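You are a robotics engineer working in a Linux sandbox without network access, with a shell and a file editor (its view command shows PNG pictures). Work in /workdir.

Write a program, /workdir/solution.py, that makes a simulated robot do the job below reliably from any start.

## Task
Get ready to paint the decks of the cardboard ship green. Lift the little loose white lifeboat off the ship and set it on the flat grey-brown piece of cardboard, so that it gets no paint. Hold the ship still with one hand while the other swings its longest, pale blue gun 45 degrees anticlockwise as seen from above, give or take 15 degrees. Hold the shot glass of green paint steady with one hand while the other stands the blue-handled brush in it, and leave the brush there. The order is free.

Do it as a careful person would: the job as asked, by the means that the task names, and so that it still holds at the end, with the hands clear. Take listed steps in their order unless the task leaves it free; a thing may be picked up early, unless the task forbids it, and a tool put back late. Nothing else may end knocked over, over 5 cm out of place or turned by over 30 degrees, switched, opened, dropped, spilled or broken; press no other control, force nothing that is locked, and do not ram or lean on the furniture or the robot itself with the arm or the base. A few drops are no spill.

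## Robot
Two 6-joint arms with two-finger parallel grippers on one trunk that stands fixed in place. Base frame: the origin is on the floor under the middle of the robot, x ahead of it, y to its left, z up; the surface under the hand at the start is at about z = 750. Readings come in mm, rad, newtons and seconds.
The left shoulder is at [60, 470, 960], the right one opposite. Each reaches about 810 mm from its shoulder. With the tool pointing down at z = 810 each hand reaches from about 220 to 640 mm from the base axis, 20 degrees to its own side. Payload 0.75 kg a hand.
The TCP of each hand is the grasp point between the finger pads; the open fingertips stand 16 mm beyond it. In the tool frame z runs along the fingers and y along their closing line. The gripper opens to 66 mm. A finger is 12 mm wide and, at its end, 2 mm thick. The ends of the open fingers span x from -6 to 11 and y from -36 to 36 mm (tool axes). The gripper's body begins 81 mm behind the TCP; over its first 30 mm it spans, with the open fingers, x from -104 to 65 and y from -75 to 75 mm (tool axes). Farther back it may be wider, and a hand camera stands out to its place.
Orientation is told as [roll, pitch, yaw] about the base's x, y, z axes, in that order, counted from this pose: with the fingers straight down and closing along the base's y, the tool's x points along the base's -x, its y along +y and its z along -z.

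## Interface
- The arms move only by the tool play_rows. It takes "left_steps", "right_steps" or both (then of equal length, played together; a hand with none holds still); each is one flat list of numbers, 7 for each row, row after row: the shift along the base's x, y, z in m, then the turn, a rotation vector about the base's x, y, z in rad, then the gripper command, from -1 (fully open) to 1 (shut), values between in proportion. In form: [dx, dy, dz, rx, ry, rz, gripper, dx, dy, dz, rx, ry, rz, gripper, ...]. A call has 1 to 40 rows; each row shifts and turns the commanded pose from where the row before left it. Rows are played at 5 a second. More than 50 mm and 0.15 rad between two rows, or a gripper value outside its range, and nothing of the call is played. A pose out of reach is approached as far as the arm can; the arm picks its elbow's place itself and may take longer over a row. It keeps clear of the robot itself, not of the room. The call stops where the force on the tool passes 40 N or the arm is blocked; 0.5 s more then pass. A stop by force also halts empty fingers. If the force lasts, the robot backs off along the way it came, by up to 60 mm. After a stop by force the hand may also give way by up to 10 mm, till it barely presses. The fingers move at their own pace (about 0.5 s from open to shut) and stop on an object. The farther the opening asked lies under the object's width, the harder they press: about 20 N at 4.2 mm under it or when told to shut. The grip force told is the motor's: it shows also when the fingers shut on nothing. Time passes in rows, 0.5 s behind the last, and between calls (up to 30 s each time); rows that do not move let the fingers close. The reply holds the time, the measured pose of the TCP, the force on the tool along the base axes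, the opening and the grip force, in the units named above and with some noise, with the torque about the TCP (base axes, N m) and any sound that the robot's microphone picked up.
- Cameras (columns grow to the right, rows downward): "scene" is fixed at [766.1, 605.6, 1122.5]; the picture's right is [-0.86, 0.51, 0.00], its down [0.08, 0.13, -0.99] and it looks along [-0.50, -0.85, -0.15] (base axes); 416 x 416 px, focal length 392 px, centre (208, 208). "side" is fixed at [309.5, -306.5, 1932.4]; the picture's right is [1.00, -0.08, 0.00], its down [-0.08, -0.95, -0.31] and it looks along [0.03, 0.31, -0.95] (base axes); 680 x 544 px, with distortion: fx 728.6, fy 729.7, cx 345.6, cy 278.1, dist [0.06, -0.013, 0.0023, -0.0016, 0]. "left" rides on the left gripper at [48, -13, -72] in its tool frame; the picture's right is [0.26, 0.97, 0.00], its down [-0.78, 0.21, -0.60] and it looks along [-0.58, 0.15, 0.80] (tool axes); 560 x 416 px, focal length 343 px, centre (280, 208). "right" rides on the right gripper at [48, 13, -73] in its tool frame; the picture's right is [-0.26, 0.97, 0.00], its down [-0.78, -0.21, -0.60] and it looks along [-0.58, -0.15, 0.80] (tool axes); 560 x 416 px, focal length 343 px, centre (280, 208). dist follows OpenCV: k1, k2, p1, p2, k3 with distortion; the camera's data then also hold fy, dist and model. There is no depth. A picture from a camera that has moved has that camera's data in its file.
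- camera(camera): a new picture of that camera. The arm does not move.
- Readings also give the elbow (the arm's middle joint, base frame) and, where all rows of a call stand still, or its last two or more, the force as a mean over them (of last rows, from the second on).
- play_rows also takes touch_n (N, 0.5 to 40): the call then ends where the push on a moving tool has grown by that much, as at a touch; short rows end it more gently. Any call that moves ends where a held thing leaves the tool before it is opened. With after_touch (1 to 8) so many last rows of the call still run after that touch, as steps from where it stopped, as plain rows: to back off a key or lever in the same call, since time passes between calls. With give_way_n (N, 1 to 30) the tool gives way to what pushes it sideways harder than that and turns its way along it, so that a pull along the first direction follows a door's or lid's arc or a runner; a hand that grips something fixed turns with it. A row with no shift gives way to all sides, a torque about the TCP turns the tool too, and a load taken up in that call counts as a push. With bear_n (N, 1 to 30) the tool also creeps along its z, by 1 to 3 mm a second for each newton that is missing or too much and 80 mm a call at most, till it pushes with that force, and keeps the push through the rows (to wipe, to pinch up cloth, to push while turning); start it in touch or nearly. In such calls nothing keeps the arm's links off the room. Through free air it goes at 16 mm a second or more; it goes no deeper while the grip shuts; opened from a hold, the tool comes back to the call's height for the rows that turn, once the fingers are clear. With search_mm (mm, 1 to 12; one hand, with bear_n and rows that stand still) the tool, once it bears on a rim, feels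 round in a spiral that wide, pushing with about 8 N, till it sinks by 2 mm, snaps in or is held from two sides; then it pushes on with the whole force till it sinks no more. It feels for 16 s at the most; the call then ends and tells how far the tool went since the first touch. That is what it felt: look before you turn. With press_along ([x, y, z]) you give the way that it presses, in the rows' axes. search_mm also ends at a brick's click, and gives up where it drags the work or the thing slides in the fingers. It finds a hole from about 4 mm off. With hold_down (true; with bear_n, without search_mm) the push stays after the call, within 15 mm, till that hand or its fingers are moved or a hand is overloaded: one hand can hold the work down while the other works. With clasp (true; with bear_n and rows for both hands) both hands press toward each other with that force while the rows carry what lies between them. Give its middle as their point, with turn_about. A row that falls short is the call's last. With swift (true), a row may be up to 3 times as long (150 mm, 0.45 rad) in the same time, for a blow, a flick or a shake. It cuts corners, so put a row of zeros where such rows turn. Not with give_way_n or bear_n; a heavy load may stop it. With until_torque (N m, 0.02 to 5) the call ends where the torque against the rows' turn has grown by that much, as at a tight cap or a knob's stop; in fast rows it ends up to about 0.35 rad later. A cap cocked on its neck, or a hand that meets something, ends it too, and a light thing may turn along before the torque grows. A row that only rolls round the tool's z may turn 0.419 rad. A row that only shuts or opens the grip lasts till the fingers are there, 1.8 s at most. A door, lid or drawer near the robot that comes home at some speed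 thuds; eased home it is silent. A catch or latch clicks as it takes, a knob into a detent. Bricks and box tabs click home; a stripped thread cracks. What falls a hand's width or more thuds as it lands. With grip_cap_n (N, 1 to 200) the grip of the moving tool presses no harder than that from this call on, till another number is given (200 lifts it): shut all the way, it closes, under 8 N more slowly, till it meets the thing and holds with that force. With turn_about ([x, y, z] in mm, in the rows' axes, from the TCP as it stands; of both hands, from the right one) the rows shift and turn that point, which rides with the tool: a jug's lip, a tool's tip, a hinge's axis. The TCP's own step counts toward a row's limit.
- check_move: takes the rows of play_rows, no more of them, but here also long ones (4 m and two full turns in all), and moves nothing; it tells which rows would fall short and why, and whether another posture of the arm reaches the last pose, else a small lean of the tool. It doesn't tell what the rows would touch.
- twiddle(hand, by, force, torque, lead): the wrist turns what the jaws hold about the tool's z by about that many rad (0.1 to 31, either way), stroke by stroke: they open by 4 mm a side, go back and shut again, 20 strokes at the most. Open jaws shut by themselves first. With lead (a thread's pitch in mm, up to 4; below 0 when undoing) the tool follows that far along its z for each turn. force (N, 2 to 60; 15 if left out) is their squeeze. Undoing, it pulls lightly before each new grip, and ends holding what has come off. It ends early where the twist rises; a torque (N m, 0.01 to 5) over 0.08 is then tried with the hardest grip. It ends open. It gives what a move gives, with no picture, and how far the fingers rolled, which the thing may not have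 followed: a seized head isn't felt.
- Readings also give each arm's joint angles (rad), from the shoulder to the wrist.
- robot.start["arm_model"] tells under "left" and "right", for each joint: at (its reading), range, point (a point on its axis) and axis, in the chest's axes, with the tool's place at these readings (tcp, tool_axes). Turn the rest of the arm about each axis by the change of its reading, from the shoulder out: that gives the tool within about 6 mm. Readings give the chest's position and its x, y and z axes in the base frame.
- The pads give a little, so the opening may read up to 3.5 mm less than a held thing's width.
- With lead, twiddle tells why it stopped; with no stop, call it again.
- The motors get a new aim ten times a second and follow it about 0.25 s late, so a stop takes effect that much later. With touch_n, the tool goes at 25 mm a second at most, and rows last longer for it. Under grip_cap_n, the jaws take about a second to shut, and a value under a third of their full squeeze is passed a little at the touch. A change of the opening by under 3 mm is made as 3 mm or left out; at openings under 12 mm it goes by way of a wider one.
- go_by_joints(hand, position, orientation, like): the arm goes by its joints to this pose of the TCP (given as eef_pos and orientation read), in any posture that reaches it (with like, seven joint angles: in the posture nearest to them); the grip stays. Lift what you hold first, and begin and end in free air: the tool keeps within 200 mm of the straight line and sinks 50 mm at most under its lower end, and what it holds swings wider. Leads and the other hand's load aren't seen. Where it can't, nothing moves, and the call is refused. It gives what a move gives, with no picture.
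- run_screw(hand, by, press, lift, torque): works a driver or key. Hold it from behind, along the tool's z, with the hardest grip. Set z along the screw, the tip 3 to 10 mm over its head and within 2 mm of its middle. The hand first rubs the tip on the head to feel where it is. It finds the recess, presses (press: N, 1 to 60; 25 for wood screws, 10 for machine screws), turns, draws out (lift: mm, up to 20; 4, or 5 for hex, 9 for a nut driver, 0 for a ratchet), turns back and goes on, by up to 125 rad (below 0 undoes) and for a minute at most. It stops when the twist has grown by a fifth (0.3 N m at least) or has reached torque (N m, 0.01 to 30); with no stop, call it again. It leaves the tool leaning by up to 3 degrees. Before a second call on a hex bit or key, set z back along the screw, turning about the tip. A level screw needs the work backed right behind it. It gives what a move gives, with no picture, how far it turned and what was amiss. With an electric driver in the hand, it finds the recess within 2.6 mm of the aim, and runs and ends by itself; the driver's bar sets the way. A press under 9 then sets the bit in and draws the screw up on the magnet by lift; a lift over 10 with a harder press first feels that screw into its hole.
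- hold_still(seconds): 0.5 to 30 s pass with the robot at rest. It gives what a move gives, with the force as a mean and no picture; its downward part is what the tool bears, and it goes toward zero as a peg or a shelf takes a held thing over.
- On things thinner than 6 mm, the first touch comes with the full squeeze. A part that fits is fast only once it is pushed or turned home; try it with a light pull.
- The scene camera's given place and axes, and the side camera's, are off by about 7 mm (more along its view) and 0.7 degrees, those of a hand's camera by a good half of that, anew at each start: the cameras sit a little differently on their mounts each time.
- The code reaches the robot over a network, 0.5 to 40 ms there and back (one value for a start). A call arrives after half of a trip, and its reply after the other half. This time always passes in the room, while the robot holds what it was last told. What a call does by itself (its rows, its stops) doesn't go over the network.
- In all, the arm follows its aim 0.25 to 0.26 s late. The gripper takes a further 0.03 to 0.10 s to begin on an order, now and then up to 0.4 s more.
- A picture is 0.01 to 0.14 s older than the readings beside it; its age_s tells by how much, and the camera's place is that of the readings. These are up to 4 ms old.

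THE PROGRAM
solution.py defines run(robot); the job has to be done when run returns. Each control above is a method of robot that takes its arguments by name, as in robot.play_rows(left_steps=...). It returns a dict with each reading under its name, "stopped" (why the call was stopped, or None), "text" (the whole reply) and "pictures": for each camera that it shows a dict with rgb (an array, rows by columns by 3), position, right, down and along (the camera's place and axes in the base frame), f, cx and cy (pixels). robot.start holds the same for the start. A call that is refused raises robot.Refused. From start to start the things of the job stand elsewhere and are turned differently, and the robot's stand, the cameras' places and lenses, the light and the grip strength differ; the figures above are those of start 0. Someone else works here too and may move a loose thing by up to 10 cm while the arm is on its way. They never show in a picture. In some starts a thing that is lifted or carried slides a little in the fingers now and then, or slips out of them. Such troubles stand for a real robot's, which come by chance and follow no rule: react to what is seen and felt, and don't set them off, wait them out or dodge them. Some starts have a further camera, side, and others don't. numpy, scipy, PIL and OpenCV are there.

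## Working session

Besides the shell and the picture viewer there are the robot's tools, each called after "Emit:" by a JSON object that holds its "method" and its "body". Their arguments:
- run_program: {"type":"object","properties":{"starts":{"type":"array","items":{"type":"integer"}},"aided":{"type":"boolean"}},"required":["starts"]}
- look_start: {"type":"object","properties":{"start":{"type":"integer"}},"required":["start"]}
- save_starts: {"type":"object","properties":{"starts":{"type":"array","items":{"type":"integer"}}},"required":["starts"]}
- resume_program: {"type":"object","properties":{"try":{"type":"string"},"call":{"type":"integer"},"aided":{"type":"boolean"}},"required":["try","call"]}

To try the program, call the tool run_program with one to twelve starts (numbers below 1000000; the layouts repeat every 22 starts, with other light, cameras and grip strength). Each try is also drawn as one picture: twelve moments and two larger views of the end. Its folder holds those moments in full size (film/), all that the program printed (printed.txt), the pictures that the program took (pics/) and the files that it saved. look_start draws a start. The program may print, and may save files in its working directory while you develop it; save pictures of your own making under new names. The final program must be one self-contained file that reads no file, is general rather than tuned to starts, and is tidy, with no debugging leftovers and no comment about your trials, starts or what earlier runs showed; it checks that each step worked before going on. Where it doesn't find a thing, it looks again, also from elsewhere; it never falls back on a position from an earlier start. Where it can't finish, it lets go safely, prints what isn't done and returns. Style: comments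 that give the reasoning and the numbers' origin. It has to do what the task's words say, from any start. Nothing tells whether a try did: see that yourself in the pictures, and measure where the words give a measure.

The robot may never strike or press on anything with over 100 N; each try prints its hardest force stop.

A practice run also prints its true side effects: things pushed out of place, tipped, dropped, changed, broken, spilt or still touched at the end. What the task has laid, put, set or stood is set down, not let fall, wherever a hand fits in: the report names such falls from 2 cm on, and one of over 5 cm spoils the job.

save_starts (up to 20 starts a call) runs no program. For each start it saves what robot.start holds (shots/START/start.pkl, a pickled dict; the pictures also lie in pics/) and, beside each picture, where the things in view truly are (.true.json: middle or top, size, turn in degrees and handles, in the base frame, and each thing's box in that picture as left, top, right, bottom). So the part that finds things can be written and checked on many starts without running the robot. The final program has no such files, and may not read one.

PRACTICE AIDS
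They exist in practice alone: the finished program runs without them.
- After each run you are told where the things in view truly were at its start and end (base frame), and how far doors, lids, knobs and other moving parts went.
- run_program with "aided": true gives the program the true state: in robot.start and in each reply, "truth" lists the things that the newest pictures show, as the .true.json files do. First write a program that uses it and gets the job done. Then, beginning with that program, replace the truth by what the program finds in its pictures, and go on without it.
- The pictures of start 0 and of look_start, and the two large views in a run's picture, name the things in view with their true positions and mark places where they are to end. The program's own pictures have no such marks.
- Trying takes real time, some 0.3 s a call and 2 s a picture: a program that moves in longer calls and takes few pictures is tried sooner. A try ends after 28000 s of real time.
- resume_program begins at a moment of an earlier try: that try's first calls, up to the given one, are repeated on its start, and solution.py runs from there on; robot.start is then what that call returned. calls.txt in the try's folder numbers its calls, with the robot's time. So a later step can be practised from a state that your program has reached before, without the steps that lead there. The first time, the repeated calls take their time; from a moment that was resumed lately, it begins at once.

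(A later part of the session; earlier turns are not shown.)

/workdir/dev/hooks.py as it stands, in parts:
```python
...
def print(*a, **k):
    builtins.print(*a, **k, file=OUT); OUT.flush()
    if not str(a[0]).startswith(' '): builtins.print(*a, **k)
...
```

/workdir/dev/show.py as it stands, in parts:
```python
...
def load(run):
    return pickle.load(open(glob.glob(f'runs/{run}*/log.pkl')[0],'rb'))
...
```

```bash
cd /workdir && cat src/e_arm.py src/f_search.py
```

```text
# --------------------------------------------------------------------------------------
# Moving an arm.
# --------------------------------------------------------------------------------------

TRANSIT = 30.0  # clearance on the way: a long move may end 18 mm low before the sag is learnt


def backed(pose, distance):
    """The pose drawn back along the fingers."""
    return pose.shifted(-distance * pose.R[:, 2])


def between(start, end, step):
    """Poses along a straight move, about step mm apart; a rad counts as 250 mm."""
    distance, angle = start.apart(end)
    count = int(max(distance, 250 * angle) / step) + 1
    return [start.toward(end, (k + 1) / count) for k in range(count)]


class Arm:
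    """One arm, moved in true (calibrated) coordinates.

    A joint only follows once its command leads by enough to beat the friction, and sags
    besides. So each command is the wanted angle, plus the lead in the way that the joint is
    going, plus a sag that is learnt from where the joint came to rest before.
    """
    # Half of each joint's dead band, from slow moves there and back. It changes with the
    # posture; these are its low values, as too much lead makes a joint hunt.
    LEAD = np.array([0.10, 1.05, 0.2, 0.05, 0.15, 0.0]) * DEG

    def __init__(self, robot, hand, calibration, room):
        self.robot, self.hand, self.calibration, self.room = robot, hand, calibration, room
        self.chain = calibration.chains[hand]
        self.side = self.chain.signs[0]  # 1 for the right arm, -1 for the left
        self.other = None
        self.grip = -1.0
        self.load = np.zeros((0, 4))  # spheres round what the hand carries, tool frame
        self.source = None  # the pose in which it picked that up
        self.bias = np.zeros(3)  # where the last picture showed the tool, less where the model has it
        self.read(robot.start)
        self.rebase()

    def read(self, reply):
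        # The tool's pose is read more finely than the joints, so they are worked out from it.
        axes = Rotation.from_euler("xyz", reply[self.hand + "_orientation"]).as_matrix() @ TOOL_DOWN
        self.reading = self.chain.solve(Pose(np.array(reply[self.hand + "_eef_pos"]), axes))
        self.gap = reply[self.hand + "_finger_gap"]

    def rebase(self):
        """At the start and after a stop, the command stands where the arm is."""
        self.command = self.chain.pose(self.reading)
        self.going, self.sag = np.zeros(6), np.zeros(6)

    @property
    def joints(self):
        return self.reading + self.calibration.offsets(self.hand)

    @property
    def pose(self):
        return self.chain.pose(self.joints).shifted(self.bias)

    def solve(self, pose):
        return self.chain.solve(pose.shifted(-self.bias))

    def posture(self, pose):
        joints = self.solve(pose)
        if self.chain.ease(joints) < -0.1:
            raise Trouble(f"the {self.hand} hand can't reach {np.round(pose.p)}")
        return joints

    def bearing(self, point):
        """The azimuth in which the arm reaches for a point."""
        return azimuth_of(point - self.chain.shoulder)

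    def spheres(self, joints, gap=None):
        tool, points, _ = self.chain.links(joints)
        own = np.r_[hand_spheres(self.gap if gap is None else gap), self.load]
        return np.r_[moved(own, tool), rod(points[3], points[2], 45, 6)] + [*self.bias, 0]

    def clearance(self, joints, gap=None, without=()):
        spheres = self.spheres(joints, gap)
        least = self.room.clearance(spheres, without)
        if "other arm" not in without:
            least = min(least, gap_between(spheres, self.other.spheres(self.other.joints)))
        return least

    def leeway(self, poses, gap=None, without=(), margin=0.0):
        """The least room (mm) at these poses, beyond the margin. A joint that is 0.01 rad from
        the end of its range counts like 1 mm."""
        postures = [self.solve(pose) for pose in poses]
        ease = 100 * min(self.chain.ease(joints) for joints in postures)
        if ease < -10:
            return ease
        return min(ease, min(self.clearance(joints, gap, without) for joints in postures) - margin)

    def play(self, commands, **options):
        """Plays commanded poses, a row each unless they are too far apart for that."""
        rows = []
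        for command in commands:
            distance, angle = self.command.apart(command)
            parts = int(max(distance / 45, angle / 0.14)) + 1  # a row may be 50 mm and 0.15 rad
            rows += parts * [[*(command.p - self.command.p) / 1000 / parts,
                              *turn_vector(command.R @ self.command.R.T) / parts, self.grip]]
            self.command = command
        for k in range(0, len(rows), 40):
            steps = np.ravel(rows[k:k + 40]).tolist()
            try:
                reply = self.robot.play_rows(**{self.hand + "_steps": steps}, **options)
            except self.robot.Refused as refusal:
                self.rebase()
                raise Trouble(f"a move of the {self.hand} arm was refused ({refusal})")
            self.read(reply)
            if reply["stopped"] or any("as far as the arm can" in key for key in reply):
                self.rebase()
                raise Trouble(f"the {self.hand} arm was stopped ({reply['stopped'] or 'out of reach'})")

    def follow(self, postures, learn=1.0):
        """Goes through true joint angles, resting every few rows to learn the sag anew."""
        for leg in np.array_split(postures, -(-len(postures) // 7)):
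            offsets, before, commands = self.calibration.offsets(self.hand), self.joints, []
            for joints in leg:
                # The lead changes sides over the first 0.2 degrees of a move the other way.
                self.going = np.clip(self.going + (joints - before) / (0.1 * DEG), -1, 1)
                before = joints
                commands.append(self.chain.pose(joints - offsets + self.sag + self.going * self.LEAD))
            self.play(commands + commands[-1:])
            self.sag = np.clip(self.sag + learn * (leg[-1] - self.joints), -5 * DEG, 5 * DEG)

    def line(self, pose, step=12, learn=1.0):
        """Straight to a pose, at step mm a row."""
        self.follow([self.posture(pose) for pose in between(self.pose, pose, step)], learn)

    def approach(self, pose, start=None):
        """Along the line from start to a pose in ever shorter legs, each making good what the
        last one missed. The joints keep their way, and so their friction: this lands within 1 mm."""
        start = start or self.pose
        for left in (0.6, 0.3, 0.12, 0.0):
            self.line(pose.toward(start, left), step=4, learn=0.7)
        if self.miss(pose) > 1.5:
            self.line(pose, learn=0.7)

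    def miss(self, pose):
        return np.linalg.norm(self.pose.to_base(TIP) - pose.to_base(TIP))

    def swing(self, start, end):
        """Postures of a move in which all joints turn evenly, the tool at most 28 mm a row."""
        distance, _ = self.chain.pose(start).apart(self.chain.pose(end))
        count = int(max(distance, 250 * np.abs(end - start).max()) / 28) + 1
        return list(np.linspace(start, end, count + 1)[1:])

    def travel(self, pose):
        """To a pose by the joints, which can't lead through a straight wrist. The shoulder is
        raised at either end as far as it takes to pass over everything."""
        start, end = self.joints, self.posture(pose)
        margin = min(TRANSIT, self.clearance(start) - 3, self.clearance(end) - 3)

        def routes():
            for lifts in sorted(itertools.product((0, 0.1, 0.2, 0.35, 0.55), repeat=2), key=sum):
                a, b = start - [0, lifts[0], 0, 0, 0, 0], end - [0, lifts[1], 0, 0, 0, 0]
                yield [self.swing(*ends) for ends in ((start, a), (a, b), (b, end)) if np.any(np.subtract(*ends))]

        def leeway(route):
            return min(min(self.clearance(joints) - margin, 100 * self.chain.ease(joints) + 10)
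                       for leg in route for joints in leg) if route else 0

        for leg in best_of(routes(), leeway, f"for the {self.hand} arm to get to {np.round(pose.p)}"):
            self.follow(leg)

    def park(self):
        """High up at its own side, clear of the table and of the other arm's work."""
        self.travel(Pose(np.array([300, -480 * self.side, 1090]), aim(0, 0)))

    def set_gap(self, gap, **options):
        """Moves the fingers and waits for them: they start up to 0.5 s late and take 0.5 s,
        or 1 s when their force is capped."""
        grip = float(np.clip(1 - 2 * gap / FULL_GAP, -1, 1))
        if grip != self.grip:
            self.grip = grip
            self.play([self.command] * (8 if options else 4), **options)

    def picture(self):
        """A view from where the arm has come to rest."""
        self.read(self.robot.hold_still(seconds=0.5))
        picture = self.robot.camera(camera=self.hand)["pictures"][self.hand]
        return View(self.hand, picture, self.reading, self.gap)


# --------------------------------------------------------------------------------------
# Looking for the things.
# --------------------------------------------------------------------------------------

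# Where the right hand looks from at first, mirrored for the left: place, then azimuth, tilt
# and roll in degrees. All are well over the mast, and each joint turns between them.
SURVEY = [((290, -230, 1030), 70, -12, 0), ((330, -190, 1010), 50, 5, -40), ((400, -260, 1020), 100, 12, 10),
          ((330, -50, 1015), 5, 10, 20), ((260, -90, 1040), 60, -15, 50), ((350, -340, 1050), 20, -8, -20)]
# The part of the table in front of both arms: its middle and half its size.
FIELD, FIELD_REACH = (430, -60), (290, 340)
MOVED = (120, 120)  # someone may move a thing by 10 cm
# The point of each thing to look at, and from how far all that is needed of it is in the picture.
SIGHTS = {"ship": ((-70, 0, 70), 170), "gun": (barrel(45), 150), "lifeboat": ((0, 0, 0), 140),
          "panel": ((0, 0, 0), 170), "brush": ((60, 0, 0), 190), "glass": ((0, 0, 25), 150)}


class Eyes:
    """Keeps the room up to date. Each finder takes views, a centre and a reach, and gives the
    thing's pose or None. The least fits lie about midway between those of the thing in a poor
    view and those of the best other spot on the table."""

    def __init__(self, arms, calibration, room):
        self.arms, self.calibration, self.room = arms, calibration, room
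        self.last = None  # the newest view
        self.finders = {"ship": self.ship, "gun": self.gun, "lifeboat": self.lifeboat,
                        "panel": self.panel, "brush": self.brush, "glass": self.glass}

    def on_table(self, place):
        return np.array([place[0], place[1], self.calibration.table])

    def ship(self, views, centre, reach):
        if "ship" in self.room:
            pose, fit = SHIP_EDGES.fit(views, self.room["ship"], (6, 6), 3 * DEG, 2)
            if fit > 0.42:
                return pose
        pose, rough = SHIP_COLOURS.spot(views, self.on_table(centre), np.add(reach, 150),
                                        np.arange(0, 360, 4) * DEG, 4)
        pose, fit = SHIP_EDGES.fit(views, pose, (12, 12), 5 * DEG, 3)
        return pose if rough > 0.6 and fit > 0.42 else None

    def gun(self, views, centre, reach):
        # From ahead, few of the ship's edges show; a barrel that fits then vouches for its old place.
        ship = self.ship(views, centre, reach) or self.room.get("ship")
        if ship:
            pose, _ = BARREL.fit(views, Pose(ship.to_base(GUN_PIVOT), ship.R), (0, 0), 100 * DEG, 2)
            pose, fit = BARREL.fit(views, pose, (0, 3), 0, 1)
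            if fit > 0.3:
                self.room["ship"] = ship
                return pose

    def lifeboat(self, views, centre, reach):
        """On the aft deck, on the panel, or fallen somewhere on the table."""
        def places():
            deck = self.room["ship"].to_base([-152, 0, DECK])
            if any(view.sees(deck) for view in views) and self.note("ship", views):
                ship = self.room["ship"]
                yield Pose(ship.to_base([-152, 0, DECK]), ship.R), (40, 24)
            if "panel" in self.room:
                yield self.room["panel"].shifted(PANEL * UP), (66, 40)
            yield BOAT_COLOURS.spot(views, self.on_table(centre), reach, np.arange(0, 180, 10) * DEG, 2)[0], (6, 6)

        for middle, extent in places():
            pose, fit = BOAT_EDGES.fit(views, middle, extent, np.pi, 2)
            if fit > 0.33:
                return pose

    def panel(self, views, centre, reach):
        pose, fit = PANEL_COLOURS.spot(views, self.on_table(centre), reach, np.arange(0, 180, 5) * DEG, 3)
        if "panel" in self.room:
            # A view of only a part fits many places; the old one stands unless it fits clearly worse.
            old = self.room["panel"]
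            near, near_fit = PANEL_COLOURS.spot(views, old.p, (5, 5), [heading(old)], 3)
            if near_fit > fit - 0.05:
                pose, fit = near, near_fit
        return pose if fit > 0.22 else None

    def brush(self, views, centre, reach):
        pose, _ = BRUSH_COLOURS.spot(views, self.on_table(centre), reach, np.arange(0, 360, 2) * DEG, 2)
        pose, fit = BRUSH_RODS.fit(views, pose.shifted(BRUSH_AXIS * UP), (6, 4), 2 * DEG, 1)
        # Unless the bristles are seen, the handle alone may be taken the wrong way round.
        if fit > 0.35 and BRISTLES.fit(views, pose)[1] > 0.3:
            return pose

    def glass(self, views, centre, reach):
        pose, rough = GLASS_COLOURS.spot(views, self.on_table(centre), reach, [0], 2)
        pose, fit = GLASS_EDGES.fit(views, pose, (8, 8), 0, 1)
        return pose if rough > 0.3 and fit > 0.4 else None

    def tour(self, arm, round_):
        """Brings the hand to each of the survey's viewpoints; each round has other ones."""
        for (x, y, z), azimuth, tilt, roll in SURVEY:
            place = np.array([x, arm.side * (y + 10) - 10, z + 15 * round_])
            arm.travel(Pose(place, aim(arm.side * (azimuth - 12 * round_) * DEG, tilt * DEG, arm.side * roll * DEG)))
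            yield

    def survey(self):
        """Calibrates both arms and finds what stands on the table."""
        views, names = [], ("ship", "gun", "panel", "brush", "glass")
        for round_ in range(3):
            for arm in self.arms:
                arm.other.park()
                views += [arm.picture() for _ in self.tour(arm, round_)]
            self.arms[-1].park()
            self.calibration.start(views)
            self.room["table"] = standing(0, 0, self.calibration.table, 0)
            # A good calibration leaves the fingertips about 1 mm in doubt.
            sound = all(self.calibration.uncertainty(arm.hand, arm.joints) < 3 for arm in self.arms)
            if sound and all([self.note(name, views, FIELD, FIELD_REACH) for name in names]):
                return
        if not sound or "ship" not in self.room:
            raise Trouble("the cameras don't show the table and the ship well enough")

    def note(self, name, views, centre=None, reach=MOVED):
        """Seeks a thing in these views, near its last place unless told otherwise."""
        pose = self.finders[name](views, self.room[name].p if centre is None else centre, reach)
        if pose:
            self.room[name] = pose
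        return pose

    def look(self, arm):
        view = self.last = arm.picture()
        self.calibration.add(view)
        arm.bias = self.calibration.tool_in(view).p - arm.chain.pose(arm.joints).p
        return view

    def look_at(self, arm, point, distance=150, aside=0.0):
        """A view of a point this far ahead of the fingers, in the free part of the picture."""
        ahead = np.array([-0.35, 0, 1]) * distance
        options = (pose_with(ahead, point, aim(arm.bearing(point) + arm.side * (aside + more) * DEG, tilt * DEG))
                   for more in (0, 20, -20, 40) for tilt in (20, 35, 5, 45))
        arm.travel(best_of(options, lambda pose: arm.leeway([pose], margin=TRANSIT), "to look from"))
        return self.look(arm)

    def search(self, name, arm):
        """Looks round a thing's last place from several sides, and then over the whole field."""
        views = []
        if name in self.room:
            point, distance = SIGHTS[name]
            for farther, aside in ((1, 15), (1.4, -15), (1.2, 50)):
                views.append(self.look_at(arm, self.room[name].to_base(point), farther * distance, aside))
                if self.note(name, views[-1:]) or len(views) > 1 and self.note(name, views, reach=(250, 250)):
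                    return self.room[name]
        views += [self.look(arm) for _ in self.tour(arm, 0)]
        if not self.note(name, views, FIELD, FIELD_REACH):
            raise Trouble(f"the {name} is not to be seen")
        return self.room[name]
```

```bash
cd /workdir && cat src/g_job.py; cat dev/hooks.py dev/r1.py dev/build.sh
```

```text
# --------------------------------------------------------------------------------------
# The job.
# --------------------------------------------------------------------------------------

STANDOFF = 35.0  # the last look is from this far: near, but the fingers are still clear
GENTLE, FIRM = 10.0, 200.0  # grip forces (N): for cardboard and glass, and no limit
# What the fingers read when they hold each thing; their pads give up to 3.5 mm.
WIDTHS = {"lifeboat": (8, 20), "ship": (16, 28), "brush": (3, 10), "glass": (35, 45)}


def low_grasp(point, axes, height):
    """The pose whose fingertips are centred over a point, their low corners this far above it."""
    pose = pose_with(TIP, point, axes)
    corners = pose.to_base(FINGER_OUTLINE[1:3])
    return pose.shifted((point[2] + height - corners[:, 2].min()) * UP)


def straight_in(pose):
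    """A way in along the fingers: where the hand takes its last look, and where it ends."""
    return backed(pose, STANDOFF), pose


class Job:
    def __init__(self, robot):
        calibration = Calibration({hand: Chain(robot.start, hand) for hand in ("right", "left")})
        self.room = Room(table=standing(0, 0, TABLE, 0), stand=standing(0, 0, TABLE, 0))
        self.arms = self.right, self.left = [Arm(robot, hand, calibration, self.room)
                                             for hand in calibration.chains]
        self.right.other, self.left.other = self.left, self.right
        self.eyes = Eyes(self.arms, calibration, self.room)
        self.gun_goal = None

    def close_in(self, arm, name, plan, gap):
        """Brings the fingers round a thing, on the way in that plan gives for where it is. The
        thing may have been moved meanwhile, so the hand looks again from close by."""
        for _ in range(5):
            lookout, pose = plan()
            arm.set_gap(FULL_GAP)
            arm.travel(backed(lookout, STANDOFF))
            arm.line(lookout, step=6)
            seen = self.eyes.note(name, [self.eyes.look(arm)])
            if seen:
                start, end = plan()
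                distance, angle = end.apart(pose)
                if distance < 8 and angle < 8 * DEG:
                    arm.set_gap(gap)
                    arm.approach(end, start)
                    return
            arm.line(backed(lookout, STANDOFF))
            if not seen:
                self.eyes.search(name, arm)
        raise Trouble(f"the {name} is never where it was seen before")

    def room_for(self, arm, way, gap, without=()):
        """The leeway of close_in on this way in."""
        lookout, pose = way
        return min(arm.leeway([pose, pose.toward(lookout, 0.5)], gap, without),
                   arm.leeway([lookout], FULL_GAP, without, 5),
                   arm.leeway([backed(lookout, STANDOFF)], FULL_GAP, without, 15))

    def shut_on(self, arm, name, force):
        arm.set_gap(0, grip_cap_n=force)
        self.check_hold(arm, name)

    def check_hold(self, arm, name):
        if not WIDTHS[name][0] < arm.gap < WIDTHS[name][1]:
            raise Trouble(f"the {arm.hand} fingers are {arm.gap:.0f} mm apart, so they don't hold the {name}")

    def release(self, arm, gap):
        arm.set_gap(gap)
        arm.load = arm.load[:0]
        arm.line(backed(arm.pose, 2 * STANDOFF), step=6)

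    # ---- The lifeboat ----

    BOAT_GAP = 28.0  # 6 mm to spare on each side, and narrow enough to fit beside the ship's rail

    def boat_grasp(self):
        """Across the boat, the fingers leaning toward the bow so that the hand clears the mast."""
        arm, boat = self.right, self.room["lifeboat"]
        along = heading(boat)
        along += np.pi * (np.cos(along - arm.bearing(boat.p) - 30 * DEG) < 0)
        ways = (straight_in(low_grasp(boat.p + shift * level(along), aim(along + flip, tilt * DEG), 2))
                for flip in (0, np.pi) for shift in (0, -6, 6, -12, 12) for tilt in (25, 35, 15, 45, 0))
        return best_of(ways, lambda way: self.room_for(arm, way, self.BOAT_GAP), "to grasp the lifeboat")

    def boat_place(self, grasp, boat):
        """The hand's pose with the boat on the panel, as near its middle as there is room for."""
        arm, panel = self.right, self.room["panel"]
        swing = arm.bearing(panel.p) - arm.bearing(grasp.p)
        spots = sorted(itertools.product((0, 20, -20, 35, -35), (0, 12, -12)), key=np.linalg.norm)
        poses = (pose_with(grasp.to_own(boat.p), panel.to_base([x, y, PANEL + 1]), about_z(swing + more * DEG) @ grasp.R)
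                 for x, y in spots for more in (0, -15, 15, -30, 30, -45, 45))

        def leeway(pose):
            return arm.leeway([pose, pose.shifted(20 * UP), backed(pose, 2 * STANDOFF)], self.BOAT_GAP, ["table"], 12)

        return best_of(poses, leeway, "to set the lifeboat down")

    def carry_low(self, arm, end):
        """Sideways off the ship, then down and on close over the table, round what is in the way."""
        start = arm.pose
        onward, margin = azimuth_of(end.p - start.p), min(12, arm.clearance(arm.joints) - 1)

        def routes():
            for rise, distance, veer in itertools.product((0, 60), (0, 90, 130, 180), (0, 30, -30, 60, -60, 90)):
                out = start.shifted(distance * level(onward + veer * DEG))
                yield [start, out, out.shifted((end.p[2] + rise - out.p[2]) * UP), end.shifted(rise * UP), end]

        def leeway(route):
            return arm.leeway([pose for a, b in zip(route, route[1:]) for pose in between(a, b, 20)], margin=margin)

        route = best_of(routes(), leeway, "to carry the lifeboat")
        for a, b in zip(route, route[1:]):
            if max(a.apart(b)) > 0.01:
                arm.line(b, step=14)

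    def boat_is_on_panel(self):
        boat = self.eyes.search("lifeboat", self.right)
        if boat.p[2] > self.room["table"].p[2] + DECK / 2 or not self.eyes.note("panel", [self.eyes.last]):
            return False
        ends = self.room["panel"].to_own(boat.to_base([(-22, 0, 0), (22, 0, 0)]))
        return (np.abs(ends[:, :2]) < [67, 37]).all()  # 8 mm inside the panel's edges

    def move_lifeboat(self):
        arm = self.right
        if "panel" not in self.room:
            self.eyes.search("panel", arm)
        if self.boat_is_on_panel():
            return
        self.close_in(arm, "lifeboat", self.boat_grasp, self.BOAT_GAP)
        self.shut_on(arm, "lifeboat", GENTLE)
        grasp, boat = arm.pose, self.room["lifeboat"]
        arm.source, arm.load = grasp, moved(rod((-17, 0, 6), (17, 0, 6), 6, 4), grasp.relate(boat))
        try:
            arm.line(backed(grasp, 8).shifted(10 * UP), step=4)
            for _ in range(4):
                place, panel = self.boat_place(grasp, boat), self.room["panel"]
                self.carry_low(arm, place.shifted(20 * UP))
                self.eyes.note("panel", [self.eyes.look(arm)])
                if panel.apart(self.room["panel"])[0] < 15:
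                    break
            self.check_hold(arm, "lifeboat")
            arm.approach(place)
        finally:  # set down or lost, it is to be sought under the hand
            self.room["lifeboat"] = standing(*self.eyes.on_table(arm.pose.p), 0)
        self.release(arm, self.BOAT_GAP)
        arm.set_gap(FULL_GAP)
        if not self.boat_is_on_panel():
            raise Trouble("the lifeboat is not seen to lie within the cardboard's edges")

    # ---- The gun ----

    TOWER_GAP = 44.0  # the tower is 22 mm wide
    BARREL_GAPS = 26.0, 13.0  # to go round the barrel, and to push it without squeezing it

    def gun_angle(self):
        return wrap(heading(self.room["gun"]) - heading(self.room["ship"]))

    def tower_grasp(self):
        """From astern round the tower, between the bridge (105 mm up) and the platform (147)."""
        ship = self.room["ship"]
        ways = (straight_in(pose_with(np.array([2, 0, 5]), ship.to_base([-11, 1.2, 125]),
                                      aim(heading(ship) - skew * DEG, tilt * DEG)))
                for skew in (0, 4, 8) for tilt in (65, 60, 70))
        return best_of(ways, lambda way: self.room_for(self.right, way, self.TOWER_GAP), "to hold the ship")

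    def straddle(self, angle, axes):
        """The pose with the barrel, were it turned on by an angle, 10 mm deep between the fingers
        and 20 mm from its muzzle. Of the axes only the roll changes, to keep the fingers along it."""
        gun = self.room["gun"].carry(standing(0, 0, 0, angle))
        across = unit(np.cross(gun.R @ (barrel(1) - barrel(0)), axes[:, 2]))
        across *= np.sign(across @ axes[:, 1])
        return pose_with(TIP - [0, 0, 10], gun.to_base(barrel(55)), np.c_[np.cross(across, axes[:, 2]), across, axes[:, 2]])

    def push_barrel(self):
        arm, (wide, narrow) = self.left, self.BARREL_GAPS
        angle = self.gun_goal - self.gun_angle()
        facing = heading(self.room["gun"]) + angle / 2 + np.pi

        def leeway(axes):
            return min(self.room_for(arm, straight_in(self.straddle(share * angle, axes)), wide, ["gun"])
                       for share in (0, 0.5, 1))

        axes = best_of((aim(facing + more * DEG, tilt * DEG) for more in (0, 10, 20, 30, 40) for tilt in (35, 45, 52)),
                       leeway, "to swing the gun")
        self.close_in(arm, "gun", lambda: straight_in(self.straddle(0, axes)), wide)
        arm.set_gap(narrow)
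        angle = self.gun_goal - self.gun_angle()
        arc = np.linspace(0, angle + np.sign(angle) * 3 * DEG, 14)[1:]  # 3 degrees go into the fingers' play
        try:
            arm.follow([arm.posture(self.straddle(part, axes)) for part in arc], learn=0.7)
        finally:
            self.room["gun"] = self.room["gun"].carry(standing(0, 0, 0, angle))
        self.release(arm, wide)
        arm.set_gap(FULL_GAP)

    def swing_gun(self):
        if self.gun_goal is None:
            if "gun" not in self.room:
                self.eyes.search("gun", self.left)
            self.gun_goal = self.gun_angle() + 45 * DEG
        self.eyes.search("ship", self.right)
        self.close_in(self.right, "ship", self.tower_grasp, self.TOWER_GAP)
        self.shut_on(self.right, "ship", GENTLE)
        for _ in range(3):
            self.push_barrel()
            self.eyes.search("gun", self.left)
            if abs(self.gun_goal - self.gun_angle()) < 7 * DEG:  # half of what is allowed
                self.release(self.right, self.TOWER_GAP)
                return
        raise Trouble(f"the gun is still {abs(self.gun_goal - self.gun_angle()) / DEG:.0f} degrees off")

    # ---- The brush ----

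    BRUSH_GAP = 30.0

    def brush_grasp(self):
        """Like a pen, near its balance point: the fingers lean toward the bristles."""
        brush = self.room["brush"]
        ways = (straight_in(low_grasp(brush.to_base([along, 0, -BRUSH_AXIS]), aim(heading(brush), tilt * DEG), 0.8))
                for along in (10, -10, 30, -35, 45) for tilt in (25, 32, 18, 10))
        return best_of(ways, lambda way: self.room_for(self.right, way, self.BRUSH_GAP, ["brush"]), "to grasp the brush")

    def glass_grasp(self, azimuth, tilt):
        """From the side, so that the mouth stays free. The last look is a steeper one: from the
        rim's own height there is no telling how far away the glass is."""
        middle = self.room["glass"].to_base([0, 0, 34])
        return (pose_with(np.array([-5, 0, 55]), middle, aim(azimuth, 32 * DEG)),
                pose_with(np.array([3, 0, 4]), middle, aim(azimuth, tilt)))

    def dip_poses(self, held, spin, toward):
        """The right hand's poses with the brush over the glass, upright in it, and leaning."""
        upright = np.c_[-UP, np.cross(level(spin), -UP), level(spin)]
        poses = []
        for back, height, lean in ((0, 72, 0), (0, 20, 0), (6, 9, 26 * DEG)):
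            axes = turn(lean * np.cross(UP, level(toward))) @ upright @ held.R.T
            tip = self.room["glass"].p - back * level(toward) + height * UP
            poses.append(pose_with(held.to_base(BRUSH_TIP), tip, axes))
        return poses

    def dip_plan(self, held):
        """Directions for both hands that leave them the most room."""
        right, left, glass = self.right, self.left, self.room["glass"]
        apart = ["glass", "table", "other arm"]
        holds = []
        for more, tilt in itertools.product(range(-60, 61, 15), (64, 56)):
            direction = left.bearing(glass.p) + more * DEG, tilt * DEG
            lookout, pose = self.glass_grasp(*direction)
            spare = left.leeway([pose, pose.toward(lookout, 0.5), lookout, backed(pose, 2 * STANDOFF)], FULL_GAP, apart)
            if spare > 0:
                holds.append((spare, direction, left.spheres(left.solve(pose), FULL_GAP)))
        best, most = None, 0
        for spin, side in itertools.product(np.arange(0, 360, 10) * DEG, (0, np.pi)):
            poses = self.dip_poses(held, spin, spin + side)
            spare = right.leeway(poses + [backed(poses[-1], 2 * STANDOFF)], 44, apart)
            if spare > most:
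                spheres = np.concatenate([right.spheres(right.solve(pose), 44) for pose in poses])
                spheres = spheres[np.linalg.norm(spheres[:, :3] - glass.p, axis=1) > 100]
                for hold_spare, direction, hold in holds:
                    least = min(spare, hold_spare, gap_between(spheres, hold))
                    if least > most:
                        best, most = ((spin, spin + side), direction), least
        if best is None:
            raise Trouble("there is no room to stand the brush in the glass")
        return best

    def pick_up_brush(self):
        """Returns the brush's pose in the hand, its z along the fingers' closing line."""
        arm = self.right
        self.eyes.search("brush", arm)
        self.close_in(arm, "brush", self.brush_grasp, self.BRUSH_GAP)
        self.shut_on(arm, "brush", FIRM)
        arm.source, lying = arm.pose, arm.pose.relate(self.room.pop("brush"))
        along = unit(lying.R[:, 0] * [1, 0, 1])
        held = Pose(lying.p * [1, 0, 1], np.c_[along, np.cross([0, 1, 0], along), [0, 1, 0]])
        arm.load = moved(rod((-124, 0, 0), (123, 0, 0), 4, 20), held)
        self.eyes.look(arm)
        arm.line(arm.source.shifted(60 * UP), step=6)
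        self.check_hold(arm, "brush")
        self.eyes.look(arm)
        return held

    def hold_glass(self, direction):
        arm = self.left
        self.close_in(arm, "glass", lambda: self.glass_grasp(*direction), FULL_GAP)
        self.shut_on(arm, "glass", GENTLE)
        # The fingers have drawn the glass midway between them.
        glass, across = self.room["glass"], arm.pose.R[:, 1] * [1, 1, 0]
        self.room["glass"] = glass.shifted(across * (across @ (arm.pose.p - glass.p)))

    def check_brush(self, held, over):
        """Where the brush is in the hand now; it may have slid. The left camera sees the bristles
        over the glass, and seeing them at two places tells how far away they are."""
        right, views = self.right, []
        for aside in (12, -12):
            right.line(over.shifted(aside * self.left.pose.R[:, 1]), step=6)
            own = self.eyes.look(right)
            views.append(self.eyes.look(self.left).seen_by(right.pose))
        found, fit = HELD_BRUSH_RODS.fit(views + [own.seen_by(right.pose)], held, (15, 0), 12 * DEG, 1.5)
        print(" in hand", held.to_own(found.to_base(BRUSH_TIP)) - BRUSH_TIP, round(fit, 2))
        return held

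    def stand_brush(self):
        right, left = self.right, self.left
        left.park()
        held = self.pick_up_brush()
        dip, direction = self.dip_plan(held)
        self.hold_glass(direction)
        over = self.dip_poses(held, *dip)[0]
        right.travel(over.shifted(30 * UP))
        held = self.check_brush(held, over)
        over, inside, leaning = self.dip_poses(held, *dip)
        right.line(over, step=6)
        right.approach(inside, over)
        right.approach(leaning)
        self.eyes.look(left)
        self.room["brush"] = leaning.carry(held)
        for gap in (14, 20, 27, 35):
            right.set_gap(gap)
        self.eyes.look(left)
        self.release(right, 44)
        right.set_gap(FULL_GAP)
        self.eyes.look(left)
        self.eyes.look(right)
        self.release(left, FULL_GAP)
        self.eyes.look(left)

    # ---- All of it ----

    def let_go(self, arm):
        """After trouble: lays back what the hand still carries, opens it and withdraws it."""
        if len(arm.load) and 3 < arm.gap < 20:
            arm.line(arm.pose.shifted(60 * UP))
            arm.travel(arm.source.shifted(40 * UP))
            arm.approach(arm.source)
        arm.load = arm.load[:0]
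        if arm.grip > -1 or arm.clearance(arm.joints) < 10:
            self.release(arm, min(arm.gap + 20, FULL_GAP))
        arm.set_gap(FULL_GAP)

    def attempt(self, step, times):
        """Whether the step worked at one of so many tries."""
        for _ in range(times):
            try:
                step()
                return True
            except Trouble as trouble:
                print("Trouble:", trouble)
                for arm in self.arms:
                    try:
                        self.let_go(arm)
                    except Trouble as more:
                        print("Trouble in letting go:", more)
        return False

    def work(self):
        """Returns what is not done. The brush comes last, as it stands high and is easily knocked."""
        steps = {"the lifeboat is not on the cardboard": self.move_lifeboat,
                 "the gun is not swung by 45 degrees": self.swing_gun,
                 "the brush does not stand in the glass": self.stand_brush}
        if self.attempt(self.eyes.survey, 2):
            ship = self.room["ship"]
            self.room["lifeboat"] = Pose(ship.to_base([-152, 0, DECK]), ship.R)
            steps = {what: step for what, step in steps.items() if not self.attempt(step, 4)}
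        for arm in self.arms:
            self.attempt(arm.park, 2)
        return list(steps)


def run(robot):
    undone = Job(robot).work()
    print("Not done: " + "; ".join(undone) + "." if undone else "All three steps are done and checked.")


# ---- dev hooks ----
import pickle, time, traceback
LOG = []; TRACE = []; OUT = open('dev.txt', 'w')
import builtins
def print(*a, **k):
    builtins.print(*a, **k, file=OUT); OUT.flush()
    if not str(a[0]).startswith(' '): builtins.print(*a, **k)
def install(robot):
    np.set_printoptions(precision=1, suppress=True, linewidth=200)
    pic = Arm.picture
    def picture(self):
        v = pic(self)
        LOG.append(dict(tag='s' if not self.calibration.mounts else str(len(LOG)), hand=v.hand, pic=dict(rgb=v.rgb, f=v.focal, cx=280., cy=208., position=v.told.p, right=v.told.R[:, 0], down=v.told.R[:, 1], along=v.told.R[:, 2]), joints=v.joints, gap=v.gap, room={k: tuple(p) for k, p in self.room.items()}))
        return v
    Arm.picture = picture
    rd = Arm.read
    def read(self, reply):
        rd(self, reply)
        TRACE.append(dict(n=len(LOG), t=reply['time'], hand=self.hand, reading=self.reading, gap=self.gap, stopped=reply.get('stopped'), load=len(self.load), sag=getattr(self, 'sag', None), sound=[(k, reply[k]) for k in reply if 'sound' in k], truth={t['name']: t for t in reply.get('truth', []) if t['name'] in ('lifeboat', 'flat paint brush', 'shot glass of paint', 'cardboard test panel', 'cardboard ship')}))
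    Arm.read = read
    FITS = []
    for cls, name in ((Lines, 'fit'), (Colours, 'spot')):
        def wrapit(f, name):
            def g(self, *a, **k):
                r = f(self, *a, **k); FITS.append(f'{name[0]}{r[1]:.2f}'); return r
            return g
        setattr(cls, name, wrapit(getattr(cls, name), name))
    note = Eyes.note
    def note2(self, name, views, *a, **k):
        old = self.room.get(name)
        r = note(self, name, views, *a, **k)
        if len(views) < 6 or not r: print(f' {len(LOG)-1}:{name}', *FITS, 'NONE' if not r else (r.p.round() if not old else f'd{old.to_own(r.p)[:2]} {wrap(heading(r)-heading(old))/DEG:.0f}'))
        FITS.clear()
        return r
    Eyes.note = note2
    app = Arm.approach
    def app2(self, pose, *a, **k):
        app(self, pose, *a, **k); print(' approach', self.hand, self.pose.to_base(TIP) - pose.to_base(TIP), 'bias', self.bias)
    Arm.approach = app2
    ch = Job.check_hold
    def ch2(self, arm, name):
        print(' hold', name, arm.gap); ch(self, arm, name)
    Job.check_hold = ch2
def dump(robot):
    st = {k: v for k, v in robot.start.items() if k != 'pictures'}
    pickle.dump(dict(log=LOG, start=st, trace=TRACE), open('log.pkl', 'wb'))
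real_run = run
def run(robot):
    install(robot)
    try: real_run(robot)
    except Exception: print(traceback.format_exc()[-900:])
    finally: dump(robot)
#!/bin/bash
cd /workdir; if [ -n "$1" ]; then cat src/*.py dev/hooks.py dev/$1.py > solution.py; else cat src/*.py > solution.py; fi; python -m py_compile solution.py && wc -l solution.py
```

```bash
cd /workdir && cat dev/lib.py dev/bt.py dev/bt4.py dev/bt5.py dev/fake.py dev/tr.py dev/sh.py; ls runs | tail -30; ls dev
```

```text
import os; os.environ['OMP_NUM_THREADS']='1'
import glob,pickle,sys
sys.path.insert(0,'/workdir/dev')
from mont import mont
import __main__
for f in sorted(glob.glob('/workdir/src/*.py')):
    exec(compile(open(f).read(),f,'exec'),globals())
np.set_printoptions(precision=2,suppress=True,linewidth=200)
def loadcal(run,redo=False):
    d=f'/workdir/runs/{run}'
    D=pickle.load(open(d+'/log.pkl','rb'))
    cal=Calibration({h:Chain(D['start'],h) for h in ('right','left')})
    V=[]
    for e in D['log']:
        v=View(e['hand'],e['pic'],e['joints'],e['gap']); v.tag=e['tag']; v.truth=e.get('truth'); V.append(v)
    if os.path.exists(d+'/cal.pkl') and not redo:
        c=pickle.load(open(d+'/cal.pkl','rb'))
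        cal.errors,cal.table,cal.wood=c['errors'],c['table'],c['wood']; cal.mounts={h:Pose(*m) for h,m in c['mounts'].items()}
        for v,s in zip(V,c['slack']): v.slack=s; v.wood=cal.wood[v.hand]; v.mask_fingers(cal.mount(v.hand)); cal.place(v)
    else:
        cal.start([v for v in V if v.tag=='s'])
        for v in V:
            if v.tag!='s': cal.add(v)
        for v in V: cal.place(v)
        pickle.dump(dict(wood=cal.wood,errors=cal.errors,table=cal.table,mounts={h:tuple(m) for h,m in cal.mounts.items()},slack=[v.slack for v in V]),open(d+'/cal.pkl','wb'))
    return cal,V,D
def bgr(v): return v.rgb[:,:,::-1].copy()
RUNS=['007_start3','007_start4']+[f'011_start{s}' for s in (0,1,2,5,6,7,8,9,10,11)]
R14=[f'014_start{s}' for s in (0,1,2,4,7,10)]+[f'015_start{s}' for s in (3,5,6,8,9,11,12,13,14,15,16,17)]
from lib import *
import time
def loadset(f='/workdir/dev/boatset.pkl'):
    S=pickle.load(open(f,'rb'))
    for s in S:
        e=s['e']; v=View(e['hand'],e['pic'],e['joints'],e['gap']); v.camera=Pose(*s['cam']); v.wood=s['wood']; v.free=s['free']; s['v']=v
        for k in ('P','ship','panel'): s[k]=Pose(*s[k])
        v.cache={}
    return S
_ef=View.edge_field
def ef(self,sigma):
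    k=round(sigma*4)/4
    if k not in self.cache: self.cache[k]=_ef(self,k)
    return self.cache[k]
View.edge_field=ef
class Hull(Edges):
    def __init__(self,top,bottom,roll,per=4,slant=1,low=1):
        rolled=turn(np.array([roll,0,0]))
        top,bottom=top@rolled.T,bottom@rolled.T
        both=np.r_[top,bottom]; shift=[0,(both[:,1].max()+both[:,1].min())/2,both[:,2].min()]
        top,bottom=top-shift,bottom-shift
        sides=np.cross(bottom-top,np.roll(top,-1,0)-top); up=rolled[:,2]
        E=[];N=[];W=[]
        for k in range(6):
            E+=[(top[k-1],top[k]),(bottom[k-1],bottom[k]),(top[k],bottom[k])]
            N+=[(sides[k-1],up),(sides[k-1],-up),(sides[k-1],sides[k])]; W+=[1,low,slant]
        Edges.__init__(self,E,2)
        L=np.bincount(self.owners)[self.owners]
        self.normals=np.array(N)[self.owners]; self.w=np.array(W)[self.owners]*L**-per
    def shown(self,view,field,origins,axes):
        u,angle,_=self.laid(view,origins,axes)
        found=lookup(field,u)
        sight=(view.camera.p-origins[:,0])@axes
        w=self.w*(np.maximum(sight@self.normals[:,0].T,sight@self.normals[:,1].T)>0)
        return len(self.points)*((found[...,0]*np.cos(2*angle)+found[...,1]*np.sin(2*angle))*w).sum(1)/w.sum(1)
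def hexagon(bow,sh,st,tip,w,z): return np.array([(bow,0,z),(sh,w,z),(st,w,z),(tip,0,z),(st,-w,z),(sh,-w,z)])
if __name__=='__main__':
    S=[s for s in loadset() if s['vis']]
    x=np.array([23.2,13,-20.5,-22.7,8, 19,11,-17.5,-19,4.75,10])
    def mk(x,roll): return Hull(hexagon(*x[:5],x[10]),hexagon(*x[5:10],0),roll,0)
    for s in S:
        s['roll']=0
        if s['tilt']>50: s['roll']=72*DEG
        s['P'],s['f']=mk(x,s['roll']).fit([s['v']],s['P'],(4,4),8*DEG,.6)
    print(np.array([s['f'] for s in S]))
    def tot(x):
        M={r:mk(x,r) for r in (0,72*DEG)}
        return np.mean([M[s['roll']].fit([s['v']],s['P'],(.3,.3),0,.3)[1] for s in S])
    best=tot(x)
    for st in (.8,.8,.4,.4):
        for k in range(11):
            for d in (st,-st):
                y=x.copy(); y[k]+=d; f=tot(y)
                if f>best: best,x=f,y; break
        for s in S: s['P'],s['f']=mk(x,s['roll']).fit([s['v']],s['P'],(1,1),2*DEG,.5)
        best=tot(x); print(best,x)
    pickle.dump({(s['r'],s['n']):tuple(s['P']) for s in S},open('boatposes.pkl','wb'))
from bt import *
def slope_field(self,sigma):
    k=('s',round(sigma*4)/4)
    if k not in self.cache:
        b=blur(self.log[...,2]*(1+KW)-KW*self.log[...,0],0.8)
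        dx,dy=(cv2.Sobel(b,-1,j,1-j,scale=1/8) for j in (1,0))
        s=self.free/(dx*dx+dy*dy+EPS**2)
        self.cache[k]=blur(np.dstack([dx*np.sqrt(s),dy*np.sqrt(s),(dx*dx+dy*dy)*s]).astype(np.float32),k[1])
    return self.cache[k]
class Faces(Lines):
    def __init__(self,top,bottom,roll,wtop,wplain):
        rolled=turn(np.array([roll,0,0]))
        top,bottom=top@rolled.T,bottom@rolled.T
        both=np.r_[top,bottom]; shift=[0,(both[:,1].max()+both[:,1].min())/2,both[:,2].min()]
        top,bottom=top-shift,bottom-shift
        sides=np.cross(bottom-top,np.roll(top,-1,0)-top); up=rolled[:,2]
        E=[];N=[];W=[]
        for k in range(6):
            # left face, right face (seen from outside)
            E+=[(top[k-1],top[k]),(bottom[k-1],bottom[k]),(top[k],bottom[k])]
            N+=[(up,sides[k-1]),(sides[k-1],-up),(sides[k],sides[k-1])]; W+=[(wtop,-1),(-1,-1),(-1,-1)]
        Lines.__init__(self,E,3)
        self.normals=np.array(N)[self.owners]; self.tone=np.array(W)[self.owners]
        self.plain=np.array(list(itertools.product(range(-15,10,4),(-3.5,3.5),[10])))@rolled.T-shift; self.wplain=wplain*(roll==0)
    def field(self,view,step,scale): return slope_field(view,max(0.5,0.4*step*scale))
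    def shown(self,view,field,origins,axes):
        u,angle,_=self.laid(view,origins,axes)
        found=lookup(field,u)
        sight=(view.camera.p-origins[:,0])@axes
        w=self.tone[:,0]*(sight@self.normals[:,0].T>0)-self.tone[:,1]*(sight@self.normals[:,1].T>0)
        t=((found[...,0]*np.sin(angle)-found[...,1]*np.cos(angle))*w).sum(1)/np.abs(w).sum(1)
        if self.wplain: t=t-self.wplain*lookup(field,view.pixels(origins+self.plain@axes.T))[...,2].mean(1)
        return len(self.points)*t
if __name__=='__main__':
    S=loadset(); PP=pickle.load(open('boatposes.pkl','rb'))
    x=[22.5,13,-20.5,-22.5,8,18.5,10,-17.5,-19,4.75,10]
    wtop,wplain,KW,EPS,step=(float(a) for a in sys.argv[1:6])
    M={r:Faces(hexagon(*x[:5],10),hexagon(*x[5:10],0),r*DEG,wtop,wplain) for r in (0,)}
    rows={'deck':[],'panel':[],'empty':[]}; t0=time.time()
    for s in S:
        v=s['v']; ship=s['ship']; dk=Pose(ship.to_base([-152,0,DECK]),ship.R); m=M[0]
        if s['vis'] and s['tilt']<50:
            P=Pose(*PP[s['r'],s['n']])
            mid,ext=(dk,(30,20)) if s['deck'] else (P.shifted([7,9,0]),(20,16))
            res=m.fit([v],mid,ext,np.pi,step); ok=res[0].apart(P)
            rows['deck' if s['deck'] else 'panel'].append([m.fit([v],P,(1,1),.03,.5)[1],res[1],ok[0]<3 and ok[1]<.2,ok[0]<4])
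        elif not s['deck'] and np.linalg.norm(v.camera.p-dk.p)<260 and s['n']%2:
            rows['empty'].append([m.fit([v],dk,(30,20),np.pi,step)[1]])
    print('variant',sys.argv[1:],round(time.time()-t0))
    for k,a in rows.items():
        a=np.array(a,float)
        if k=='empty': print('  ',k,len(a),'max',a.max(0),'med',np.median(a,0))
        else: print('  ',k,len(a),'true min %.2f med %.2f'%(a[:,0].min(),np.median(a[:,0])),'missed',int((1-a[:,2]).sum()),int((1-a[:,3]).sum()),a[a[:,3]==0,:2].ravel())
from bt4 import *
import bt4
bt4.KW,bt4.EPS=0,0.02
S=loadset(); PP=pickle.load(open('boatposes.pkl','rb'))
x=[22.5,13,-20.5,-22.5,8,18.5,10,-17.5,-19,4.75,10]
m=Faces(hexagon(*x[:5],10),hexagon(*x[5:10],0),0,1,0)
E=Edges(mirrored([(23,0,10),(13,8,10),(-20.5,8,10),(-22.5,0,10)]),2)
out=[]
for s in S:
    v=s['v']; ship=s['ship']; dk=Pose(ship.to_base([-152,0,DECK]),ship.R)
    if s['vis'] and s['tilt']<50:
        P=Pose(*PP[s['r'],s['n']])
        mid,ext=(dk,(30,20)) if s['deck'] else (P.shifted([7,9,0]),(20,16))
        p,f=m.fit([v],mid,ext,np.pi,2)
        q,g=max((E.fit([v],Pose(p.p,p.R@about_z(a)),(5,4),12*DEG,1) for a in (0,np.pi)),key=lambda r:r[1])
        print(s['r'][4:],s['n'],'D' if s['deck'] else 'P',f'{f:.2f}',P.to_own(p.p)[:2].round(),round(wrap(heading(p)-heading(P))/DEG),f'| {g:.2f}',P.to_own(q.p)[:2].round(),round(wrap(heading(q)-heading(P))/DEG),f'| {m.fit([v],q)[1]:.2f}') if P.apart(q)[0]>1.5 or P.apart(q)[1]>.06 or P.apart(p)[0]>5 else None
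        out.append([f,g,m.fit([v],q)[1],s['deck']])
out=np.array(out); print(out[out[:,3]==1].min(0),out[out[:,3]==0].min(0))
from lay import *
import traceback,time
class Fake:
    Refused=KeyError
    def __init__(s,st):
        s.start=st; s.P={}; s.gap={}; s.hold={'left':0,'right':0}; s.t=0; s.calls=0
        for h in ('left','right'):
            s.P[h]=Pose(np.array(st[h+'_eef_pos'],float),Rotation.from_euler('xyz',st[h+'_orientation']).as_matrix()@TOOL_DOWN); s.gap[h]=66
    def reply(s):
        r={'stopped':None}
        for h,P in s.P.items():
            r[h+'_eef_pos']=P.p; r[h+'_orientation']=Rotation.from_matrix(P.R@TOOL_DOWN).as_euler('xyz'); r[h+'_finger_gap']=s.gap[h]
        return r
    def play_rows(s,**k):
        s.calls+=1
        for h in s.P:
            if h+'_steps' in k:
                for r in np.reshape(k[h+'_steps'],(-1,7)):
                    s.P[h]=Pose(s.P[h].p+r[:3]*1000,turn(r[3:6])@s.P[h].R); s.gap[h]=max(s.hold[h],33*(1-r[6])); s.t+=.2
        s.t+=.5
        return s.reply()
    def hold_still(s,seconds): return s.reply()
Arm.LEAD=np.zeros(6)
def setup(s,rng=None):
    st,T=layout(s); rb=Fake(st); job=Job(rb); room=job.room
    def P(n,z,dy=0): c=T[n]['centre']; return standing(c[0],c[1],750+z,T[n]['yaw']*DEG+dy)
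    true=dict(ship=P('cardboard ship',0,np.pi),panel=P('cardboard test panel',0),glass=P('shot glass of paint',0),brush=P('flat paint brush',3.6))
    sh=true['ship']; true['gun']=Pose(sh.to_base(GUN_PIVOT),sh.R)
    true['lifeboat']=Pose(sh.to_base([-152,-1,50]),about_z(6*DEG)@sh.R)
    if rng: true['lifeboat']=Pose(sh.to_base([rng.uniform(-180,-125),rng.uniform(-12,12),50]),about_z(rng.uniform(-20,20)*DEG)@sh.R)
    E=job.eyes
    for n in list(E.finders): E.finders[n]=(lambda n: lambda *a: true[n])(n)
    Arm.picture=lambda self: None
    E.look=lambda arm: None
    for a in job.arms:
        a.other.park(); list(E.tour(a,0))
    job.left.park(); room['lifeboat']=true['lifeboat']
    job.check_brush=lambda held,over: held
    for n in ('ship','gun','panel','glass','brush'): room[n]=true[n]
    W={'lifeboat':14,'ship':20,'glass':41,'brush':6}
    so=job.shut_on
    def shut(arm,name,*a): rb.hold[arm.hand]=W[name]; so(arm,name,*a); rb.hold[arm.hand]=0; rb.keep=name; rb.hold[arm.hand]=W[name]
    job.shut_on=shut
    sg=Arm.set_gap
    def setg(arm):
        def f(gap,**o):
            if gap>0 and len(arm.load)==4: true['lifeboat']=standing(*arm.pose.p[:2],752,0)
            if gap>0: rb.hold[arm.hand]=0
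            if gap==13: rb.sw=True
            if gap==26 and getattr(rb,'sw',0): true['gun']=Pose(true['gun'].p,about_z(45*DEG)@true['gun'].R); rb.sw=False
            sg(arm,gap,**o)
        return f
    for a in job.arms: a.set_gap=setg(a)
    return job,rb,true
NOTES=[]
_b=best_of
def best_of(options,leeway,what):
    n=[0]; 
    def l(o): n[0]+=1; return leeway(o)
    r=_b(options,l,what); s=leeway(r)
    if n[0]>1 and (s<0 or 'get to' not in what and 'look' not in what): NOTES.append(f"{what[:22]}#{n[0]}:{s:.0f}")
    return r
import lib; lib.best_of=best_of
if __name__=='__main__':
    steps=sys.argv[1].split(',')
    for s in (map(int,sys.argv[2].split(',')) if len(sys.argv)>2 and sys.argv[2]!='all' else range(22)):
        NOTES.clear(); t=time.time()
        try:
            job,rb,true=setup(s,np.random.default_rng(s) if len(sys.argv)>3 else None)
            for n in steps: getattr(job,n)()
            for a in job.arms: a.park()
        except Trouble as e: NOTES.append('FAIL '+str(e)+' @'+' '.join(f.name for f in traceback.extract_tb(e.__traceback__)[1:-2]))
        print(s,'%.0fs %d calls cpu%.1f'%(rb.t,rb.calls,time.time()-t),*dict.fromkeys(NOTES),sep=' | ')
import pickle,sys
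D=pickle.load(open(f'/workdir/runs/{sys.argv[1]}/log.pkl','rb')); name=[n for n in ('lifeboat','flat paint brush','shot glass of paint','cardboard test panel','cardboard ship') if sys.argv[2] in n][0]
lo,hi=(int(a) for a in sys.argv[3:5]) if len(sys.argv)>3 else (0,999)
last=None
for k,t in enumerate(D['trace']):
    b=t['truth'].get(name)
    key=b and (b['centre'],b.get('yaw'),b.get('tilt'))
    if lo<=t['n']<=hi and (key and key!=last or t['stopped'] or t['sound']): print(k,t['n'],round(t['t']),t['hand'][0],t['gap'],key,b and b.get('foot_top_z'),(t['stopped'] or '')[:70],t['sound'] or '')
    last=key or last
from t5 import *
import pickle
def views(run):
    D=pickle.load(open(f'/workdir/runs/{run}/log.pkl','rb')); return D['log']
if __name__=='__main__':
    L=views(sys.argv[1]); ims=[]
    for k in sys.argv[2:]:
        im=L[int(k)]['pic']['rgb'][::-1,::-1,::-1].copy(); cv2.putText(im,k+L[int(k)]['hand'][0],(5,20),0,.7,(0,0,255),2); ims.append(im)
    mont(ims,3,'/workdir/view/a.png')
011_start10
011_start11
011_start2
011_start5
011_start6
011_start7
011_start8
011_start9
012_start0
012_start1
013_start0
013_start4
014_start0
014_start1
014_start10
014_start2
014_start4
014_start7
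015_start11
015_start12
015_start13
015_start14
015_start15
015_start16
015_start17
015_start3
015_start5
015_start6
015_start8
015_start9
ba.py
ba_005_start2.pkl
ba_005_start3.pkl
base0.py
boatposes.pkl
boatset.pkl
boatset.py
bt.py
bt2.py
bt3.py
bt4.py
bt5.py
build.sh
crop.py
e1.py
e2.py
e3.py
e4.py
e5.py
e6.py
e7.py
err.py
fake.py
fing.py
fit.py
hooks.py
lay.py
lib.py
mont.py
ov.py
plane.py
r1.py
recal.py
rect.py
sh.py
show.py
solution_014.py
t1.py
t10.py
t11.py
t12.py
t13.py
t14.py
t15.py
t16.py
t17.py
t18.py
t19.py
t2.py
t20.py
t3.py
t4.py
t5.py
t6.py
t7.py
t8.py
t9.py
tab.py
tr.py
```

```bash
cd /workdir/dev && cat ../runs/014_start7/dev.txt; python - <<'E'
import pickle
L=pickle.load(open('/workdir/runs/014_start7/log.pkl','rb'))['log']
print([(k,e['hand'][0],round(e['gap'])) for k,e in enumerate(L)])
E
```

```text
 12:ship f0.70 d[ 0.  -0.8] -0
 12:lifeboat f0.51 d[-1.7 -0. ] 7
 13:ship f0.68 d[-4.5  0.3] 0
 13:lifeboat f0.41 d[ 0.5 -1. ] -1
 approach right [-0.3  0.  -0.5] bias [-0.4  0.2 -0.5]
 hold lifeboat 15.1
 14:panel s0.35 s0.33 d[ 4. -2.] 0
 hold lifeboat 14.5
 approach right [ 0.1 -0.6 -0.6] bias [-0. -0. -0.]
 15:lifeboat f0.71 d[-3.3 -0.1] 133
 15:panel s0.72 s0.72 d[1. 1.] 0
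 16:ship f0.65 d[ 5.  -0.3] -0
 17:ship f0.49 d[-2.3 -0.7] -1
 approach right [0.5 0.4 0.3] bias [0. 0. 0.]
 hold ship 22.7
 18:gun f0.39 s0.38 f0.18 f0.70 f0.70 d[-1.7 -2.7] 2
 approach left [-0.4  0.4 -1.1] bias [-0.  -0.2  0.1]
 19:gun f0.54 f0.58 f0.59 d[ 4.5 -2.7] 4
 20:brush s0.63 f0.69 f0.84 d[-0.3  0.4] 0
 21:brush s0.61 f0.72 f0.72 d[ 2.  -0.5] 0
 approach right [ 0.4 -0.3 -0.4] bias [-0.3  0.7 -0.3]
 hold brush 6.3
 hold brush 6.3
 24:glass s0.95 f0.72 d[-0.5  1. ] 0
 approach left [-0.2 -0.3 -0.3] bias [-0.1 -0.2  0.1]
 hold glass 38.2
 in hand [-0.6 -8.1  0. ] 0.36
 approach right [-0.8 -0.4 -0.1] bias [-0.1  0.2  0.3]
 approach right [ 5.  -0.3  4.5] bias [-0.1  0.2  0.3]
All three steps are done and checked.
[(0, 'r', 66), (1, 'r', 66), (2, 'r', 66), (3, 'r', 66), (4, 'r', 66), (5, 'r', 66), (6, 'l', 66), (7, 'l', 66), (8, 'l', 66), (9, 'l', 66), (10, 'l', 66), (11, 'l', 66), (12, 'r', 66), (13, 'r', 66), (14, 'r', 14), (15, 'r', 66), (16, 'r', 66), (17, 'r', 66), (18, 'l', 66), (19, 'l', 66), (20, 'r', 44), (21, 'r', 66), (22, 'r', 6), (23, 'r', 6), (24, 'l', 66), (25, 'r', 6), (26, 'l', 38), (27, 'r', 6), (28, 'l', 38), (29, 'l', 38), (30, 'l', 38), (31, 'l', 38), (32, 'r', 66), (33, 'l', 66)]
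```

```bash
cd /workdir/dev && python sh.py 014_start7 22 23 25 26 28 29 30 31 32 33
```

```text
(no output)
```

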